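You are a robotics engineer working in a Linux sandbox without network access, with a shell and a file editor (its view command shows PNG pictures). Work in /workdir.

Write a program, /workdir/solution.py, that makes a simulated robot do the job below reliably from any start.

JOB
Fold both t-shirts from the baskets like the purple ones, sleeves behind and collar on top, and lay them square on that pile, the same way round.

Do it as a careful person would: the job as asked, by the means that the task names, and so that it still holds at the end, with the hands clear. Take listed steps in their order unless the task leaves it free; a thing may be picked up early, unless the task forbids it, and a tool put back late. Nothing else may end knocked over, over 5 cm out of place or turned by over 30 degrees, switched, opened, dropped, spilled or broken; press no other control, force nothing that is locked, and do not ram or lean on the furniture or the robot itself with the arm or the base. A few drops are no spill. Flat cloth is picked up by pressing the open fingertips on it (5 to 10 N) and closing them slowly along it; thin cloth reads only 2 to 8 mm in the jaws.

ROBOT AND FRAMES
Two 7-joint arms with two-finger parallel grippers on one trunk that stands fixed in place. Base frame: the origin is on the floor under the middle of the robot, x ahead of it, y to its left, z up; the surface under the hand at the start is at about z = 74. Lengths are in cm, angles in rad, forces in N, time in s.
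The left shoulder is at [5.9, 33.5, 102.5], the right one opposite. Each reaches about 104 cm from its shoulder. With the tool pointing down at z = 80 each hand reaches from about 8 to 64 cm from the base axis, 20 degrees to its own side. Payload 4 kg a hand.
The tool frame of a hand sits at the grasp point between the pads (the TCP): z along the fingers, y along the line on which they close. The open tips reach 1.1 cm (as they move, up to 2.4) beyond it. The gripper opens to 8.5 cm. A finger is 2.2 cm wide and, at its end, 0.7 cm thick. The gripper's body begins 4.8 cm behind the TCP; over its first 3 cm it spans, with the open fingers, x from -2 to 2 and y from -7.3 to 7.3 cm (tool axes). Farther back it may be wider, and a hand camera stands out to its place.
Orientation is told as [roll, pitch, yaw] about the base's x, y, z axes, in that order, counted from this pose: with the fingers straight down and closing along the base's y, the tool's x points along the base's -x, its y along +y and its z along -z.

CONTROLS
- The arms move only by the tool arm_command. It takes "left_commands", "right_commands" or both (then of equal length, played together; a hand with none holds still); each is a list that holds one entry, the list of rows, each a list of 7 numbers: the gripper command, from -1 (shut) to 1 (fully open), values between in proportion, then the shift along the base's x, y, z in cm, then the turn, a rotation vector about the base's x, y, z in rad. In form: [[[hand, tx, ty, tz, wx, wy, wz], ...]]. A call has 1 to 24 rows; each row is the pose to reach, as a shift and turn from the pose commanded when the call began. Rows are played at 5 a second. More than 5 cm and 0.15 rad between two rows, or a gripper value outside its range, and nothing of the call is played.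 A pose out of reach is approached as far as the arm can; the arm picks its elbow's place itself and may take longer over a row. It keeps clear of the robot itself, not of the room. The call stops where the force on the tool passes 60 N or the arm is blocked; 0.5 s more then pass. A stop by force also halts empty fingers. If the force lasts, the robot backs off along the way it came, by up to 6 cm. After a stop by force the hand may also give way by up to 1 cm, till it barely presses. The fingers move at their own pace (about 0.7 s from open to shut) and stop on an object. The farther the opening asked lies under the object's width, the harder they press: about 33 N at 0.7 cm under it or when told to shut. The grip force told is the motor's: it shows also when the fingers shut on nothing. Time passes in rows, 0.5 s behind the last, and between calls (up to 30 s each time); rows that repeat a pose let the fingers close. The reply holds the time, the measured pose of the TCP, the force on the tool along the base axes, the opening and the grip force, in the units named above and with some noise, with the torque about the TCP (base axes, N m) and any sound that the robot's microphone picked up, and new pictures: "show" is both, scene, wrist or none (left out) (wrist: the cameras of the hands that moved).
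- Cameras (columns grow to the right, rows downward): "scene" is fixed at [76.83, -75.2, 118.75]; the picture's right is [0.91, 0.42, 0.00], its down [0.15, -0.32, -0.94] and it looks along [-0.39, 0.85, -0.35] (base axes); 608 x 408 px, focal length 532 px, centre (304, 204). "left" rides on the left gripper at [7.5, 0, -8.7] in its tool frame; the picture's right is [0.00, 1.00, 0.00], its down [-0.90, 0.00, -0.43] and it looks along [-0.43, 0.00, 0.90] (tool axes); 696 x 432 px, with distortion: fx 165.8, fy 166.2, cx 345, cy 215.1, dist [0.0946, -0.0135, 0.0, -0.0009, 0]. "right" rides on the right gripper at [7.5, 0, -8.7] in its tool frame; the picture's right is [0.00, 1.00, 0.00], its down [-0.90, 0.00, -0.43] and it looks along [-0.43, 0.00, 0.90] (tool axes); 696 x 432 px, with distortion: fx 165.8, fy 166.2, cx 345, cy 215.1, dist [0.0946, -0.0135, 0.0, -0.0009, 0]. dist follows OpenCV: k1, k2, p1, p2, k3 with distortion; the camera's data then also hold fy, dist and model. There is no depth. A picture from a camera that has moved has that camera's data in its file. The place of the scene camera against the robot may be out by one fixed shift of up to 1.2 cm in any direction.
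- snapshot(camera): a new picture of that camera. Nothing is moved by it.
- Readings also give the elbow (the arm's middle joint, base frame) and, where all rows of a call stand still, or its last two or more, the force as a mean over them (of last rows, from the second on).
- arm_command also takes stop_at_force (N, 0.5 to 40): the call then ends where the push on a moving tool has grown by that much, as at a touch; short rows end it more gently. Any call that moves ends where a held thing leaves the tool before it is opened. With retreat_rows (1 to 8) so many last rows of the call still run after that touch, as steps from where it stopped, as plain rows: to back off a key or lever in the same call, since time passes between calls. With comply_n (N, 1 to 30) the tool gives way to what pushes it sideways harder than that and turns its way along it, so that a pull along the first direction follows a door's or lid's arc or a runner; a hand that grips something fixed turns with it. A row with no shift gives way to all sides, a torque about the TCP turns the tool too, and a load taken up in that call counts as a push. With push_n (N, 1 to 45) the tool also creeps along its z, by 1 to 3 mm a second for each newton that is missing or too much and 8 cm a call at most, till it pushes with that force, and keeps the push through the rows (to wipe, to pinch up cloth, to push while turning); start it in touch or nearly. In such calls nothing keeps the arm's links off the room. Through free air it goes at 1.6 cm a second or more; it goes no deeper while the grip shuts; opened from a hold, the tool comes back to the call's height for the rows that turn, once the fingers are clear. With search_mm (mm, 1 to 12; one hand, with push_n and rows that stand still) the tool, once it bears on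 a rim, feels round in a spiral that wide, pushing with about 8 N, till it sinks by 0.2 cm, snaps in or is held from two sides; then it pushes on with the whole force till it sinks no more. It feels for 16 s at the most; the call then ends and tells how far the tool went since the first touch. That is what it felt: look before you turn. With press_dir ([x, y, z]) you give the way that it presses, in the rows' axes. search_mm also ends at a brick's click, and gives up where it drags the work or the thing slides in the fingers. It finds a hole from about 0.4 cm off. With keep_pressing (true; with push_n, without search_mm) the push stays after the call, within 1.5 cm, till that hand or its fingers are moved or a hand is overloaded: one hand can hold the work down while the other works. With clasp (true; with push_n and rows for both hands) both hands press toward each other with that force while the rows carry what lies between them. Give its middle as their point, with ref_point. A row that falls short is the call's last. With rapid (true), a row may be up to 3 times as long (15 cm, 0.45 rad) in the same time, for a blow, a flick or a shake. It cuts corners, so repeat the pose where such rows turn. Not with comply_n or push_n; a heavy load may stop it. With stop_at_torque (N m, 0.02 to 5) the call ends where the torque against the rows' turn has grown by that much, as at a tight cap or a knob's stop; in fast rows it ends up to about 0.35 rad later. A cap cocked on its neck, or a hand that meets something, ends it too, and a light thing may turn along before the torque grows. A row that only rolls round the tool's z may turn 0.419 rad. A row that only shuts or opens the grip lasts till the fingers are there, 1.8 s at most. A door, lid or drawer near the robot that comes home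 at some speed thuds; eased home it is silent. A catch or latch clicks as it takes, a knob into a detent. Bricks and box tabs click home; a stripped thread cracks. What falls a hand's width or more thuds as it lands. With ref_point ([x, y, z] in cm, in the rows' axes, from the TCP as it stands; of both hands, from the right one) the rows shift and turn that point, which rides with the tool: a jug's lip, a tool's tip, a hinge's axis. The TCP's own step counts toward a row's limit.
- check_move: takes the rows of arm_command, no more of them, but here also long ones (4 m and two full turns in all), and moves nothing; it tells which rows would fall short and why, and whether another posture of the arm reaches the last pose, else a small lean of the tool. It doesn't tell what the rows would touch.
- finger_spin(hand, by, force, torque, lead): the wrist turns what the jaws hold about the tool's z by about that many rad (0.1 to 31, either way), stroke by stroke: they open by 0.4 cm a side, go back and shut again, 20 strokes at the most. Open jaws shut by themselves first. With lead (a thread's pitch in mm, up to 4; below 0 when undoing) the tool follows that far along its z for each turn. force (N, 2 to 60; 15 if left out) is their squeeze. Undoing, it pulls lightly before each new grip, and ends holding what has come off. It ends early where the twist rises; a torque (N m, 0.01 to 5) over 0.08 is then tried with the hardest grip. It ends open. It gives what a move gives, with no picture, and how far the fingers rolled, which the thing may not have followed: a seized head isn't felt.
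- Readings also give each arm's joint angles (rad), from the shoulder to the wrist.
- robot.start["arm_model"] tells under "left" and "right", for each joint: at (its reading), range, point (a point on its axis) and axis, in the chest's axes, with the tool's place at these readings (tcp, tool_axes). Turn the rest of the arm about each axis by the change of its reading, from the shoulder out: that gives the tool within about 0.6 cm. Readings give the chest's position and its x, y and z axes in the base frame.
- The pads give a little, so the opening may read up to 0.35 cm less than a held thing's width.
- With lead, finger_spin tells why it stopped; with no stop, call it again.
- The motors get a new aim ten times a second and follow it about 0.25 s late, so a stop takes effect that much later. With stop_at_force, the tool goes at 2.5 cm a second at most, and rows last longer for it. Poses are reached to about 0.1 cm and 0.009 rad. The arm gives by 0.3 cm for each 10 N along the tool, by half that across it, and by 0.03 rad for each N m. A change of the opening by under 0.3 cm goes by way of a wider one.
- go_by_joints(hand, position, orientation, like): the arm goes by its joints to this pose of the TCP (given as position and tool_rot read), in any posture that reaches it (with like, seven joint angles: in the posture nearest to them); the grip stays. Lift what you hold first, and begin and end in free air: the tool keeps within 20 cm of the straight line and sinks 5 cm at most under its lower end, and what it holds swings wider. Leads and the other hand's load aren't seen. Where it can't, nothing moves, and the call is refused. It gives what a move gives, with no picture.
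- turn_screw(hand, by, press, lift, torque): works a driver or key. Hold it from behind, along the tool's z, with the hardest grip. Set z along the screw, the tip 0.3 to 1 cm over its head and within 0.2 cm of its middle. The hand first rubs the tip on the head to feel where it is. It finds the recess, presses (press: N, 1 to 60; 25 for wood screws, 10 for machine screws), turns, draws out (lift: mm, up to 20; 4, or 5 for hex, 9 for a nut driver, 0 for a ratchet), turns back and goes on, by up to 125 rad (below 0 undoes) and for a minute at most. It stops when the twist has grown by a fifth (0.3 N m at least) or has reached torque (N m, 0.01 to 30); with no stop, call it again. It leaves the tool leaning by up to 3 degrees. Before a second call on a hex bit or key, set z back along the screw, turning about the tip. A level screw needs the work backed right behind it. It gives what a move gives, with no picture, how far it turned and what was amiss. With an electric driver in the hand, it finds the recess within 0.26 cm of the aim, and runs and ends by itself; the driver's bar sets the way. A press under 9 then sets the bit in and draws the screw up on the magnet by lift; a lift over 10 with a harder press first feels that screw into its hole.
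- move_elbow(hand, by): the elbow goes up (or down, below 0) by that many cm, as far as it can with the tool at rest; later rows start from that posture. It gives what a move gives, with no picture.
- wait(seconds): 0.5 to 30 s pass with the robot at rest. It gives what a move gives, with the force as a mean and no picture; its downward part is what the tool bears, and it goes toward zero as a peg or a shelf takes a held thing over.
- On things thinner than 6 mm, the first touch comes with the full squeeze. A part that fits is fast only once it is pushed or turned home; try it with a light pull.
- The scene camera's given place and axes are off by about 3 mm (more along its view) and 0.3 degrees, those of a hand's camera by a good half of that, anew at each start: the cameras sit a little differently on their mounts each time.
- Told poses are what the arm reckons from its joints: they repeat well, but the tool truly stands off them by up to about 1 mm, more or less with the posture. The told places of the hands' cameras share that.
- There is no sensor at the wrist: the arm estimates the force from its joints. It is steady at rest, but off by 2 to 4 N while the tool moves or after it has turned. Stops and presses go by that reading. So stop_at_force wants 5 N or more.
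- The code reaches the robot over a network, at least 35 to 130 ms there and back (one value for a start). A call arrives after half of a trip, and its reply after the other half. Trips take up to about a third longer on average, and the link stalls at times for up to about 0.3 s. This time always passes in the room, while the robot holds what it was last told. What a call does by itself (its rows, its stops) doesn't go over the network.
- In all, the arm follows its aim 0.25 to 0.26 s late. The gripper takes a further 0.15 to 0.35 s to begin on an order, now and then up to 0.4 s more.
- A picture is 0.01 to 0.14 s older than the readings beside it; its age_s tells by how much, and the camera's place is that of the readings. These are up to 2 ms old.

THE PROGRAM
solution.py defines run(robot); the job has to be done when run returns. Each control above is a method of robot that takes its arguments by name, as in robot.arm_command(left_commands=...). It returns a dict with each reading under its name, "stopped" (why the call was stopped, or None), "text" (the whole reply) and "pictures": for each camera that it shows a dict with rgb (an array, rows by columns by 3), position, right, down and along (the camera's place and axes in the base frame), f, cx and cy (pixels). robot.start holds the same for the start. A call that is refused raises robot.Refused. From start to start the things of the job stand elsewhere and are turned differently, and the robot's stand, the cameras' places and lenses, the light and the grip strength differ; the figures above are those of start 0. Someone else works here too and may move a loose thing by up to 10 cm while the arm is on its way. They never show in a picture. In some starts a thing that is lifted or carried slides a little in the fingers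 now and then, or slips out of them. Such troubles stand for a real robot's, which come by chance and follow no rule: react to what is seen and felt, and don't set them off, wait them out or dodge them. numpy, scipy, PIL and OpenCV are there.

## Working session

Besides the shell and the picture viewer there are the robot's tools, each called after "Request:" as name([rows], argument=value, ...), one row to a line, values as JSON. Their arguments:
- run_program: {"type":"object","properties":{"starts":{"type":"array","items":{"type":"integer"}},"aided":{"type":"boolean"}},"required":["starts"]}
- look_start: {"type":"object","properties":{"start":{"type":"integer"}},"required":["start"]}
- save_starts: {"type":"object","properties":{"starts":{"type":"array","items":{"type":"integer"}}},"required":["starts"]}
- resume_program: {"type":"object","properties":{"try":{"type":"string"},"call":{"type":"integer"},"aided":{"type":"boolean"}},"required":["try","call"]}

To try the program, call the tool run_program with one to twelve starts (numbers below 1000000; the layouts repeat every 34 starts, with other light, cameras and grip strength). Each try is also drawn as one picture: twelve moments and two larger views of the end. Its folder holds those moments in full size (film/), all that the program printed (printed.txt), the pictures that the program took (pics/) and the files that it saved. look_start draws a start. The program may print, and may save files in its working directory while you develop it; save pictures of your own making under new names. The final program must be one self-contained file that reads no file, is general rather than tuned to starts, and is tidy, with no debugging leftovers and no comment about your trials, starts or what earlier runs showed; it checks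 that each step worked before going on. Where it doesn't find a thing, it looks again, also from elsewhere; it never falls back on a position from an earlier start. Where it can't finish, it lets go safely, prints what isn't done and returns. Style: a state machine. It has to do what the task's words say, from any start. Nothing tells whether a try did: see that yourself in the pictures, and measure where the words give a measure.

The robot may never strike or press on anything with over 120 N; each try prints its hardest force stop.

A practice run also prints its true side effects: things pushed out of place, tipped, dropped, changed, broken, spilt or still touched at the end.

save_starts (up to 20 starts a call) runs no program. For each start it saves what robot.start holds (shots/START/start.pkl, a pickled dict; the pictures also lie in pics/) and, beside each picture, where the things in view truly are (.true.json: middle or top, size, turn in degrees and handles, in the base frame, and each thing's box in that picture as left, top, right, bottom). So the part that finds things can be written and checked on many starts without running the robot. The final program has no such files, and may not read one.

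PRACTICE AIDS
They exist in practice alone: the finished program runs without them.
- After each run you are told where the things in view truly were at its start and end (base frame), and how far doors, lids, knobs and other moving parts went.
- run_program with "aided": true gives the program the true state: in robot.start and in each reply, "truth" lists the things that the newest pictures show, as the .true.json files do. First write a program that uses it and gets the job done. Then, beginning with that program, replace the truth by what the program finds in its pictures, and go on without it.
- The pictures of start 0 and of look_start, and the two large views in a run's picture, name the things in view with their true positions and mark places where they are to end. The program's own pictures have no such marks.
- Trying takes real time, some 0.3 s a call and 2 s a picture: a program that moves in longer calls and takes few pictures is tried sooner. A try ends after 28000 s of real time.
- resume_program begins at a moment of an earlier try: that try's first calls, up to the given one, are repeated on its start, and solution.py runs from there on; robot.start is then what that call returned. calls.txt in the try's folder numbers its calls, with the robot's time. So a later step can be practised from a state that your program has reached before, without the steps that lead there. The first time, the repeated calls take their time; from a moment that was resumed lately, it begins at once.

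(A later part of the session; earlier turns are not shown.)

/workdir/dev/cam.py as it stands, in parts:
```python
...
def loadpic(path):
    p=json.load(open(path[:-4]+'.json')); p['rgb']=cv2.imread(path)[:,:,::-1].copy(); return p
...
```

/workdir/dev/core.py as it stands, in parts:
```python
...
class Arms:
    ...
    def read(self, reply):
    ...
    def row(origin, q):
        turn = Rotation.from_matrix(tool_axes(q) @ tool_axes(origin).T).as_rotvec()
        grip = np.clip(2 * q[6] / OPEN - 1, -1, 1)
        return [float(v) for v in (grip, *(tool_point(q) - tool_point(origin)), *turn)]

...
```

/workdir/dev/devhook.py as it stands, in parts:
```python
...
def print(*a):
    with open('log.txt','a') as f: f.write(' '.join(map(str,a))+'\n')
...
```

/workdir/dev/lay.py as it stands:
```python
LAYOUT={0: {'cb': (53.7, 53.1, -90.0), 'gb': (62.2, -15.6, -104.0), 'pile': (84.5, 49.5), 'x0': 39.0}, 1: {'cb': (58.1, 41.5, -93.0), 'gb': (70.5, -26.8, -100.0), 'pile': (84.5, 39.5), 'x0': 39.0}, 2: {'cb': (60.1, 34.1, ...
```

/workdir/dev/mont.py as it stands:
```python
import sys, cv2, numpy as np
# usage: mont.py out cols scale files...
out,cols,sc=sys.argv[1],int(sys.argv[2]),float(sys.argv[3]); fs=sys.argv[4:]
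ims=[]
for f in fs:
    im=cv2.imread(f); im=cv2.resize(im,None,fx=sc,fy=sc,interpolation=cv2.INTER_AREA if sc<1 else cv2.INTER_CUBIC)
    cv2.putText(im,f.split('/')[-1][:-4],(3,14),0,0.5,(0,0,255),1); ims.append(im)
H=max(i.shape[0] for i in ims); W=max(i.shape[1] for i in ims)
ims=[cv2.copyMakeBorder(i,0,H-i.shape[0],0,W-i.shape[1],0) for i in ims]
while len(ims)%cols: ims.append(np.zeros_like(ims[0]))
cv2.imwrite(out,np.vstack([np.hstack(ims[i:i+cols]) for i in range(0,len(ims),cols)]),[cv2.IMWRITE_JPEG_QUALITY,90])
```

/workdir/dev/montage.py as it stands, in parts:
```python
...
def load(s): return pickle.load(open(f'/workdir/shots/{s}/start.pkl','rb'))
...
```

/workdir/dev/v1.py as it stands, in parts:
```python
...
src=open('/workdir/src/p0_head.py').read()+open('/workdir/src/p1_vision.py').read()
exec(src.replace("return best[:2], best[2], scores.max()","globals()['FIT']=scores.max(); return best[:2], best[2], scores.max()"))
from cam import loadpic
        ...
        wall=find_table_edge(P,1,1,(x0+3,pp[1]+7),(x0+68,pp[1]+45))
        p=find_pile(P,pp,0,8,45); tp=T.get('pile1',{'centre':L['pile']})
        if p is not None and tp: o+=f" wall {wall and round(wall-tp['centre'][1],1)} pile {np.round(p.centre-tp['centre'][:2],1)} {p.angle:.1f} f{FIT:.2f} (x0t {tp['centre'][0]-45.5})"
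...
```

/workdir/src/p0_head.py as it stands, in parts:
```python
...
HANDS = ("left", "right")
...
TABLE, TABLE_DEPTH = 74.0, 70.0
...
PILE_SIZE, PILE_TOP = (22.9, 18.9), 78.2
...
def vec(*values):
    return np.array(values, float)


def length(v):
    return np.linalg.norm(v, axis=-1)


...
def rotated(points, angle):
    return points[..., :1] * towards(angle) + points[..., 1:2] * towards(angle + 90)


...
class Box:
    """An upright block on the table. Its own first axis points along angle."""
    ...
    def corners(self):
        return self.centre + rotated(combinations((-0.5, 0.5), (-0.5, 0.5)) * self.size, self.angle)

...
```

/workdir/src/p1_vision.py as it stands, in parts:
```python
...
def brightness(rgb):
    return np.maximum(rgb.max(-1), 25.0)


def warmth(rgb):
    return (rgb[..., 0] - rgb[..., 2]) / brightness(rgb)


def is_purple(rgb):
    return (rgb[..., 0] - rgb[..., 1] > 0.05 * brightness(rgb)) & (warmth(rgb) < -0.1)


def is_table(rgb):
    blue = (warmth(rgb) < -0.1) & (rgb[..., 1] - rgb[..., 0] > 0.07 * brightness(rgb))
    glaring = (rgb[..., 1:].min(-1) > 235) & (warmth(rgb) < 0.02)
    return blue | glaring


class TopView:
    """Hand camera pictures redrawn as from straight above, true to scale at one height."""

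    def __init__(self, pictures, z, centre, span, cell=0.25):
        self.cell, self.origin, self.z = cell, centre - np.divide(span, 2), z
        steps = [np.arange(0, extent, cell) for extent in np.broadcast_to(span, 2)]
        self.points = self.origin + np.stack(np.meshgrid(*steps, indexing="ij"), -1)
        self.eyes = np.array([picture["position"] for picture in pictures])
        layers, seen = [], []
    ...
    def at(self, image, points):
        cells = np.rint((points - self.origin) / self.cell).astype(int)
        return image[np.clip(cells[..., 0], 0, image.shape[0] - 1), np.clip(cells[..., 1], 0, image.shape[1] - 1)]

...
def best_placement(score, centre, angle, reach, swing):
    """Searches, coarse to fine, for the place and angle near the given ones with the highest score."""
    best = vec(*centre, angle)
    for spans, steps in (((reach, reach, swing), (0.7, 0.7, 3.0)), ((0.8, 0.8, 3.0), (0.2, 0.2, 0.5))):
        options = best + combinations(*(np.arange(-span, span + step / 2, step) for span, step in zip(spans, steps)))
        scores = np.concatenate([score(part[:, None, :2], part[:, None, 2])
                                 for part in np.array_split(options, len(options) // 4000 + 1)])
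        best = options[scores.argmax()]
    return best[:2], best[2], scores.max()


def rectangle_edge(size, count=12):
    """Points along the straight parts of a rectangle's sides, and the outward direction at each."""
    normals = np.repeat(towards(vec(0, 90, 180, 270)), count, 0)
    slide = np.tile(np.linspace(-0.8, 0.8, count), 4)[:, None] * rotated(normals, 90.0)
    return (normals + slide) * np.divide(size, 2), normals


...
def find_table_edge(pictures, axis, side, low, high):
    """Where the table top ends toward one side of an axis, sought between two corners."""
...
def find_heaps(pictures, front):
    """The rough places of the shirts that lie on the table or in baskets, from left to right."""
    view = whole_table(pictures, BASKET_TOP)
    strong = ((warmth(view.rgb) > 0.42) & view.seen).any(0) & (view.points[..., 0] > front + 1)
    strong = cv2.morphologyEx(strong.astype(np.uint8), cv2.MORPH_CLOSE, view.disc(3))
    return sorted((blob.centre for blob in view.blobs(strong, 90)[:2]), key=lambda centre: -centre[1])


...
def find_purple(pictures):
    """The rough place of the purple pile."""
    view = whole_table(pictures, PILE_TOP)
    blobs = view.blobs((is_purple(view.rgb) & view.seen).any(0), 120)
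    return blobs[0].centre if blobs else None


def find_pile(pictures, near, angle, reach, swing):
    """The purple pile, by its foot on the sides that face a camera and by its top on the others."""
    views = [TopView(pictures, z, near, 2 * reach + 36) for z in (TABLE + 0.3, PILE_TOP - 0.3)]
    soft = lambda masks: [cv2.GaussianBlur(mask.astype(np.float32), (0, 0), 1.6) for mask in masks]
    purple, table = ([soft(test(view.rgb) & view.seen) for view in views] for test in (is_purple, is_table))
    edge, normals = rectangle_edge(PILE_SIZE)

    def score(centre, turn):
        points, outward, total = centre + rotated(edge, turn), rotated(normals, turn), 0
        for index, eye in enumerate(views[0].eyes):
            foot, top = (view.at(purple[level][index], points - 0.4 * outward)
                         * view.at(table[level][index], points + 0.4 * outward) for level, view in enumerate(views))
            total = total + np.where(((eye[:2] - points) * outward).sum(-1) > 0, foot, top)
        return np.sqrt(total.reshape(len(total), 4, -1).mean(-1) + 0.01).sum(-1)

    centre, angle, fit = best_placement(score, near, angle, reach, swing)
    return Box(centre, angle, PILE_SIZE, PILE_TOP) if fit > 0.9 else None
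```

```bash
cd /workdir/dev; cat > v2.py <<'E'
import glob,pickle,time,sys
src=open('/workdir/src/p0_head.py').read()+open('/workdir/src/p1_vision.py').read()
exec(src)
from cam import loadpic
rows=[]
for s in (362,373,345,355):
    d=f'/workdir/runs/012_start{s}'
    T=pickle.load(open(d+'/truth0.pkl','rb')); P=[loadpic(f'{d}/pics/001_{h}.png') for h in HANDS]; c=vec(*T['pile1']['centre'][:2]); row=[]
    print(T['pile1'],T.get('pile0'),[p['position'] for p in P])
    for z in (74.3,77.9):
        v=TopView(P,z,c,40,0.125)
        for k in range(2):
            im=v.rgb[k].astype(np.uint8).copy(); pm=is_purple(v.rgb[k]); tm=is_table(v.rgb[k])
            im[(~pm&~tm)&((np.indices(pm.shape).sum(0)%3)==0)]=(255,255,0)
            b=Box(c,1,PILE_SIZE).corners()[[0,1,3,2]]
            cv2.polylines(im,[np.rint((b-v.origin)/v.cell).astype(int)[:,::-1].copy()],True,(255,0,0),1)
            row.append(im[::-1,::-1,::-1])
    rows.append(np.hstack(row))
cv2.imwrite('/workdir/view/a.jpg',np.vstack(rows))
E
python v2.py
```

```text
{'name': 'folded purple t-shirt', 'centre': [69.5, 34.5, 77.1], 'size': [18.9, 22.9, 2.1], 'yaw': -89.0, 'tilt': 0, 'foot_top_z': [76.1, 78.2]} {'name': 'folded purple t-shirt', 'centre': [70.5, 34.9, 75.0], 'size': [18.9, 22.9, 2.1], 'yaw': -91.0, 'tilt': 0, 'foot_top_z': [73.8, 76.2]} [[46.75, 22.94, 120.34], [47.55, -16.97, 120.36]]
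{'name': 'folded purple t-shirt', 'centre': [69.5, 34.5, 77.1], 'size': [18.9, 22.9, 2.1], 'yaw': -89.0, 'tilt': 0, 'foot_top_z': [76.1, 78.2]} {'name': 'folded purple t-shirt', 'centre': [70.5, 34.9, 75.0], 'size': [18.9, 22.9, 2.1], 'yaw': -91.0, 'tilt': 0, 'foot_top_z': [73.8, 76.2]} [[52.28, 29.87, 120.31], [42.14, -13.4, 120.37]]
{'name': 'folded purple t-shirt', 'centre': [79.5, 34.6, 77.1], 'size': [18.9, 22.9, 2.1], 'yaw': -89.0, 'tilt': 0, 'foot_top_z': [76.1, 78.2]} {'name': 'folded purple t-shirt', 'centre': [80.5, 35.0, 75.0], 'size': [18.9, 22.9, 2.1], 'yaw': -91.0, 'tilt': 0, 'foot_top_z': [73.8, 76.2]} [[52.87, 29.11, 120.31], [42.13, -14.8, 120.36]]
{'name': 'folded purple t-shirt', 'centre': [64.5, 69.5, 77.1], 'size': [18.9, 22.9, 2.1], 'yaw': -89.0, 'tilt': 0, 'foot_top_z': [76.1, 78.2]} {'name': 'folded purple t-shirt', 'centre': [65.5, 69.9, 75.0], 'size': [18.9, 22.9, 2.1], 'yaw': -91.0, 'tilt': 0, 'foot_top_z': [73.8, 76.2]} [[43.77, 54.01, 120.39], [47.42, -1.83, 120.38]]
```

View /workdir/view/a.jpg

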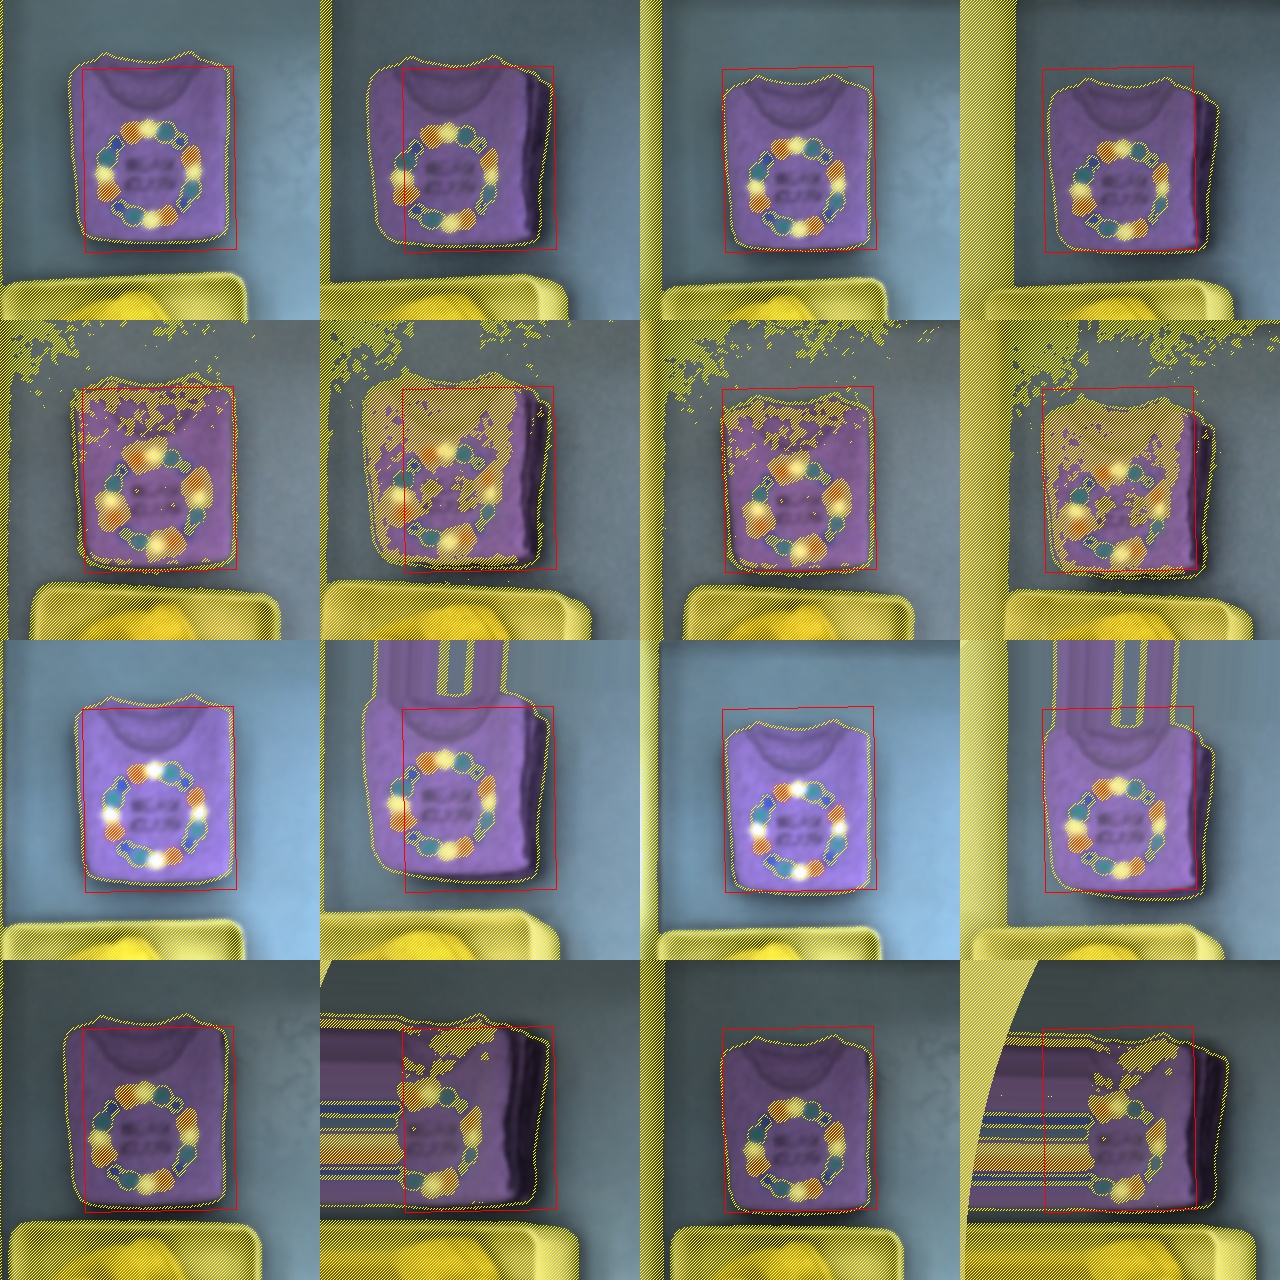

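```bash
cd /workdir/src; python - <<'E'
s=open('p1_vision.py').read()
a=s.index('def is_purple'); b=s.index('class TopView')
s=s[:a]+'''def is_purple(rgb):
    red, green, blue = np.moveaxis(rgb, -1, 0) / brightness(rgb)
    return (red - green > 0.03) & (blue - green > 0.12)


def is_table(rgb):
    red, green, blue = np.moveaxis(rgb, -1, 0) / brightness(rgb)
    glaring = (rgb.min(-1) > 235) & (red - blue < 0.02)
    return (green - red > 0.01) & (blue - red > 0.02) | glaring


'''+s[b:]
a=s.index('def find_pile')
s=s[:a]+'''def find_pile(pictures, guess, reach, swing):
    """The pile near a guess, by its foot on the sides that face a camera and by its top on the others."""
    views = [TopView(pictures, z, guess.centre, 2 * reach + 36) for z in (TABLE + 1.0, guess.top - 1.0)]
    soft = lambda masks: [cv2.GaussianBlur(mask.astype(np.float32), (0, 0), 2.6) for mask in masks]
    solid = [soft((is_purple(view.rgb) | (warmth(view.rgb) > 0.36)) & view.seen) for view in views]
    table = [soft(is_table(view.rgb) & view.seen) for view in views]
    weights = length(views[0].eyes - vec(*guess.centre, guess.top)) ** -3.0
    edge, normals = rectangle_edge(np.subtract(PILE_SIZE, (0.8, 0.7)))
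    edge = edge * (1 + edge[:, :1] * vec(0, 0.003))

    def score(centre, angle):
        points, outward, total = centre + rotated(edge, angle), rotated(normals, angle), 0
        for index, eye in enumerate(views[0].eyes):
            foot, top = (view.at(solid[level][index], points - 0.7 * outward)
                         * view.at(table[level][index], points + 0.7 * outward) for level, view in enumerate(views))
            total = total + weights[index] * np.where(((eye[:2] - points) * outward).sum(-1) > 0, foot, top)
        return total.mean(-1) / weights.sum()

    centre, angle, fit = best_placement(score, guess.centre, guess.angle, reach, swing)
    return replace(guess, centre=centre, angle=angle) if fit > 0.17 else None

'''
open('p1_vision.py','w').write(s)
E
cd ../dev; sed -i 's/p=find_pile(P,pp,0,8,45)/p=find_pile(P,Box(pp,0,PILE_SIZE,PILE_TOP),8,45)/' v1.py; python v1.py | cut -c1-100
cat > v3.py <<'E'
import glob,pickle,time,sys
src=open('/workdir/src/p0_head.py').read()+open('/workdir/src/p1_vision.py').read()
exec(src.replace("return best[:2], best[2], scores.max()","globals()['FIT']=scores.max(); return best[:2], best[2], scores.max()"))
from cam import loadpic
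exec(open('lay.py').read())
for n in range(36):
    P=[loadpic(f'/workdir/shots/{n}/pics/000_{h}.png') for h in HANDS]; L=LAYOUT[n%34]
    x0=find_table_edge(P,0,-1,(0,-80),(70,110)); H=find_heaps(P,x0 or 15); pp=find_purple(P)
    print(n,x0,L['x0'],[np.round(h).tolist() for h in H],L['cb'][:2],L['gb'][:2],pp is not None and np.round(pp).tolist(),L['pile'],[np.round(p['position']).tolist() for p in P])
E
python v3.py
```

```text
345 x0 34.0 wall 19.9 pile [0.3 0.2] -0.5 f0.47 (x0t 34.0) | c [0.1 0.3] 0.0 f0.60 | g [0.1 0. ] -0.
355 x0 19.0 wall 20.0 pile [-0.2  0.5] 1.5 f0.56 (x0t 19.0) | c [0.  0.4] 0.5 f0.58 | g [ 0. -0.] 0.
357 x0 43.5 wall 20.0 pile [0.  0.5] 0.0 f0.48 (x0t 44.0) | c [-0.1  0.3] 0.0 f0.62 | g [-0.1 -0. ] 
359 x0 39.0 wall 19.5 pile [0.4 0.3] -0.5 f0.47 (x0t 39.0) | c [ 0.4 -0.4] 0.5 f0.46 | g [-0.3  0.6]
360 x0 39.0 wall 19.9 pile [0.2 0.3] 0.0 f0.54 (x0t 39.0) | c [0.2 0.1] -1.0 f0.55 | g [ 0.2 -0.2] 0
361 x0 44.0 wall 19.5 pile [-0.   0.3] 0.0 f0.47 (x0t 44.0) | c [-0.  -0.2] 0.0 f0.47 | g [ 0.1 -0.1
362 x0 24.0 wall 19.5 pile [-0.4  0.4] 0.0 f0.56 (x0t 24.0) | c [0.2 0.2] -0.5 f0.59 | g [-0.3  0.5]
364 x0 34.0 wall 19.5 pile [-0.1  0.2] 1.5 f0.50 (x0t 34.0) | c [-0.2  0.1] -0.5 f0.58 | g [0.1 0.5]
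365 x0 39.0 wall 19.4 pile [ 0.4 -0.3] 0.0 f0.51 (x0t 39.0) | c [ 0.1 -0.4] 0.5 f0.61 | g [-0.  -0.2
369 x0 28.5 wall 20.0 pile [-0.1  0.5] 0.0 f0.58 (x0t 29.0) | c [-0.1  0.4] 0.0 f0.58 | g [-0.6  0.4
371 x0 24.0 wall 19.4 pile [-0.4  0. ] 1.5 f0.57 (x0t 24.0) | c [0.1 0.2] -0.5 f0.52 | g [0.5 0.8] 0
373 x0 23.5 wall 19.5 pile [-0.3  0.2] 1.5 f0.60 (x0t 24.0) | c [0.2 0.2] 0.5 f0.54 | g [0.3 0.3] 0.
0 39.0 39.0 [[53.0, 54.0], [62.0, -13.0]] (53.7, 53.1) (62.2, -15.6) [83.0, 50.0] (84.5, 49.5) [[39.0, 58.0, 117.0], [30.0, -1.0, 113.0]]
1 39.0 39.0 [[58.0, 42.0], [68.0, -25.0]] (58.1, 41.5) (70.5, -26.8) [81.0, 39.0] (84.5, 39.5) [[39.0, 37.0, 116.0], [46.0, -10.0, 110.0]]
2 44.0 44.0 [[59.0, 34.0], [57.0, -35.0]] (60.1, 34.1) (60.1, -37.5) [86.0, 34.0] (89.5, 34.5) [[39.0, 27.0, 118.0], [37.0, -11.0, 114.0]]
3 44.0 44.0 [[59.0, 37.0], [66.0, -32.0]] (60.5, 36.5) (68.7, -34.6) [85.0, 34.0] (89.5, 34.5) [[39.0, 28.0, 118.0], [38.0, -7.0, 114.0]]
4 23.5 24.0 [[40.0, 35.0], [49.0, -29.0]] (39.6, 34.6) (49.6, -31.3) [67.0, 34.0] (69.5, 34.5) [[44.0, 33.0, 110.0], [38.0, -8.0, 115.0]]
5 33.5 34.0 [[51.0, 38.0], [55.0, -35.0]] (51.4, 38.2) (56.6, -35.5) [76.0, 34.0] (79.5, 34.5) [[46.0, 46.0, 111.0], [45.0, -13.0, 111.0]]
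6 44.0 44.0 [[58.0, 61.0], [66.0, -5.0]] (59.3, 62.0) (68.5, -5.9) [85.0, 59.0] (89.5, 59.5) [[38.0, 55.0, 118.0], [30.0, 6.0, 109.0]]
7 19.5 19.0 [[39.0, 70.0], [36.0, 7.0]] (38.8, 71.0) (35.8, 6.9) [63.0, 67.0] (64.5, 64.5) [[31.0, 52.0, 109.0], [38.0, 8.0, 113.0]]
8 44.0 39.0 [[60.0, 64.0], [70.0, -6.0]] (60.3, 64.1) (71.6, -5.2) [81.0, 62.0] (84.5, 64.5) [[28.0, 47.0, 119.0], [29.0, 7.0, 116.0]]
9 39.0 39.0 [[58.0, 33.0], [68.0, -34.0]] (59.0, 33.0) (69.2, -34.5) [81.0, 29.0] (84.5, 29.5) [[39.0, 27.0, 116.0], [45.0, -13.0, 111.0]]
10 44.0 44.0 [[59.0, 49.0], [60.0, -16.0]] (61.4, 48.6) (60.7, -16.8) [83.0, 50.0] (89.5, 49.5) [[39.0, 47.0, 115.0], [30.0, -0.0, 113.0]]
11 24.0 24.0 [[43.0, 37.0], [57.0, -31.0]] (43.5, 36.1) (56.9, -31.3) [67.0, 36.0] (69.5, 34.5) [[40.0, 42.0, 116.0], [30.0, -2.0, 114.0]]
12 28.5 29.0 [[44.0, 52.0], [48.0, -17.0]] (44.2, 51.6) (49.9, -18.6) [72.0, 49.0] (74.5, 49.5) [[32.0, 50.0, 120.0], [30.0, 5.0, 107.0]]
13 39.0 39.0 [[56.0, 61.0], [65.0, -9.0]] (56.8, 60.9) (66.1, -9.9) [81.0, 59.0] (84.5, 59.5) [[34.0, 47.0, 118.0], [30.0, 5.0, 110.0]]
14 39.0 39.0 [[56.0, 42.0], [71.0, -24.0]] (56.4, 42.3) (72.2, -25.1) [80.0, 39.0] (84.5, 39.5) [[44.0, 39.0, 110.0], [46.0, -10.0, 109.0]]
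15 18.5 19.0 [[39.0, 70.0], [43.0, -2.0]] (39.0, 70.8) (44.2, -2.1) [63.0, 67.0] (64.5, 69.5) [[38.0, 61.0, 119.0], [30.0, 5.0, 116.0]]
16 34.0 34.0 [[50.0, 60.0], [60.0, -1.0]] (51.0, 59.7) (60.3, -4.8) [77.0, 59.0] (79.5, 59.5) [[44.0, 55.0, 109.0], [30.0, 4.0, 110.0]]
17 44.0 44.0 [[59.0, 56.0], [81.0, -13.0]] (59.8, 56.5) (81.2, -15.6) [82.0, 55.0] (89.5, 54.5) [[44.0, 55.0, 110.0], [30.0, 6.0, 117.0]]
18 49.5 44.0 [[64.0, 52.0], [84.0, -28.0]] (65.3, 51.8) (85.7, -25.7) False (89.5, 49.5) [[41.0, 40.0, 110.0], [30.0, -2.0, 116.0]]
19 39.0 39.0 [[55.0, 60.0], [70.0, -21.0]] (56.1, 60.9) (69.9, -19.7) [80.0, 57.0] (84.5, 59.5) [[36.0, 46.0, 115.0], [30.0, 5.0, 118.0]]
20 39.0 39.0 [[55.0, 42.0], [69.0, -30.0]] (56.8, 41.3) (70.2, -30.2) [82.0, 40.0] (84.5, 39.5) [[37.0, 44.0, 120.0], [30.0, -4.0, 117.0]]
21 44.0 44.0 [[60.0, 45.0], [77.0, -34.0]] (60.5, 44.5) (80.2, -33.9) [85.0, 44.0] (89.5, 44.5) [[34.0, 35.0, 120.0], [38.0, -7.0, 118.0]]
22 24.0 24.0 [[42.0, 37.0], [46.0, -37.0]] (41.9, 37.0) (48.6, -40.4) [68.0, 33.0] (69.5, 34.5) [[38.0, 30.0, 119.0], [37.0, -11.0, 117.0]]
23 24.0 24.0 [[38.0, 37.0], [41.0, -30.0]] (38.6, 36.3) (41.5, -32.2) [67.0, 34.0] (69.5, 34.5) [[36.0, 38.0, 116.0], [38.0, -8.0, 113.0]]
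24 34.0 34.0 [[51.0, 48.0], [46.0, -24.0]] (52.0, 47.9) (48.3, -25.6) [77.0, 44.0] (79.5, 44.5) [[36.0, 49.0, 118.0], [30.0, -3.0, 118.0]]
25 39.0 39.0 [[56.0, 41.0], [75.0, -34.0]] (56.9, 40.4) (74.7, -33.0) [80.0, 40.0] (84.5, 39.5) [[34.0, 40.0, 116.0], [30.0, -4.0, 114.0]]
26 34.0 34.0 [[51.0, 62.0], [51.0, -4.0]] (53.0, 63.3) (53.6, -5.1) [77.0, 64.0] (79.5, 64.5) [[32.0, 53.0, 120.0], [29.0, 7.0, 107.0]]
27 44.0 44.0 [[60.0, 35.0], [81.0, -39.0]] (60.5, 34.2) (82.0, -38.9) [85.0, 34.0] (89.5, 34.5) [[39.0, 28.0, 118.0], [45.0, -14.0, 110.0]]
28 33.5 34.0 [[52.0, 36.0], [55.0, -26.0]] (52.5, 35.5) (56.6, -28.3) [77.0, 34.0] (79.5, 34.5) [[43.0, 37.0, 113.0], [37.0, -12.0, 119.0]]
29 29.0 29.0 [[44.0, 40.0], [59.0, -38.0]] (44.8, 40.1) (60.0, -38.7) [72.0, 39.0] (74.5, 39.5) [[37.0, 42.0, 118.0], [30.0, -1.0, 119.0]]
30 19.0 14.0 [[36.0, 79.0], [40.0, 9.0]] (36.9, 78.6) (40.2, 9.9) [64.0, 73.0] (59.5, 79.5) [[28.0, 53.0, 117.0], [30.0, 2.0, 110.0]]
31 53.0 24.0 [] (40.0, 35.1) (44.3, -38.6) [67.0, 35.0] (69.5, 34.5) [[43.0, 46.0, 111.0], [38.0, -8.0, 113.0]]
32 44.0 44.0 [[58.0, 56.0], [72.0, -17.0]] (58.9, 55.4) (72.3, -16.8) [83.0, 54.0] (89.5, 54.5) [[32.0, 49.0, 120.0], [30.0, 6.0, 113.0]]
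33 24.0 24.0 [[43.0, 36.0], [48.0, -40.0]] (43.2, 34.9) (47.7, -40.6) [68.0, 34.0] (69.5, 34.5) [[37.0, 31.0, 119.0], [30.0, -2.0, 110.0]]
34 39.0 39.0 [[52.0, 54.0]] (53.7, 53.1) (62.2, -15.6) [79.0, 51.0] (84.5, 49.5) [[40.0, 58.0, 110.0], [30.0, 3.0, 114.0]]
35 39.0 39.0 [[57.0, 42.0], [68.0, -25.0]] (58.1, 41.5) (70.5, -26.8) [82.0, 40.0] (84.5, 39.5) [[40.0, 40.0, 119.0], [30.0, -3.0, 120.0]]
```

```bash
cd /workdir; python dev/mont.py view/a.jpg 2 0.9 shots/31/pics/000_left.png shots/31/pics/000_right.png shots/34/pics/000_left.png shots/34/pics/000_right.png
```

```text
(no output)
```

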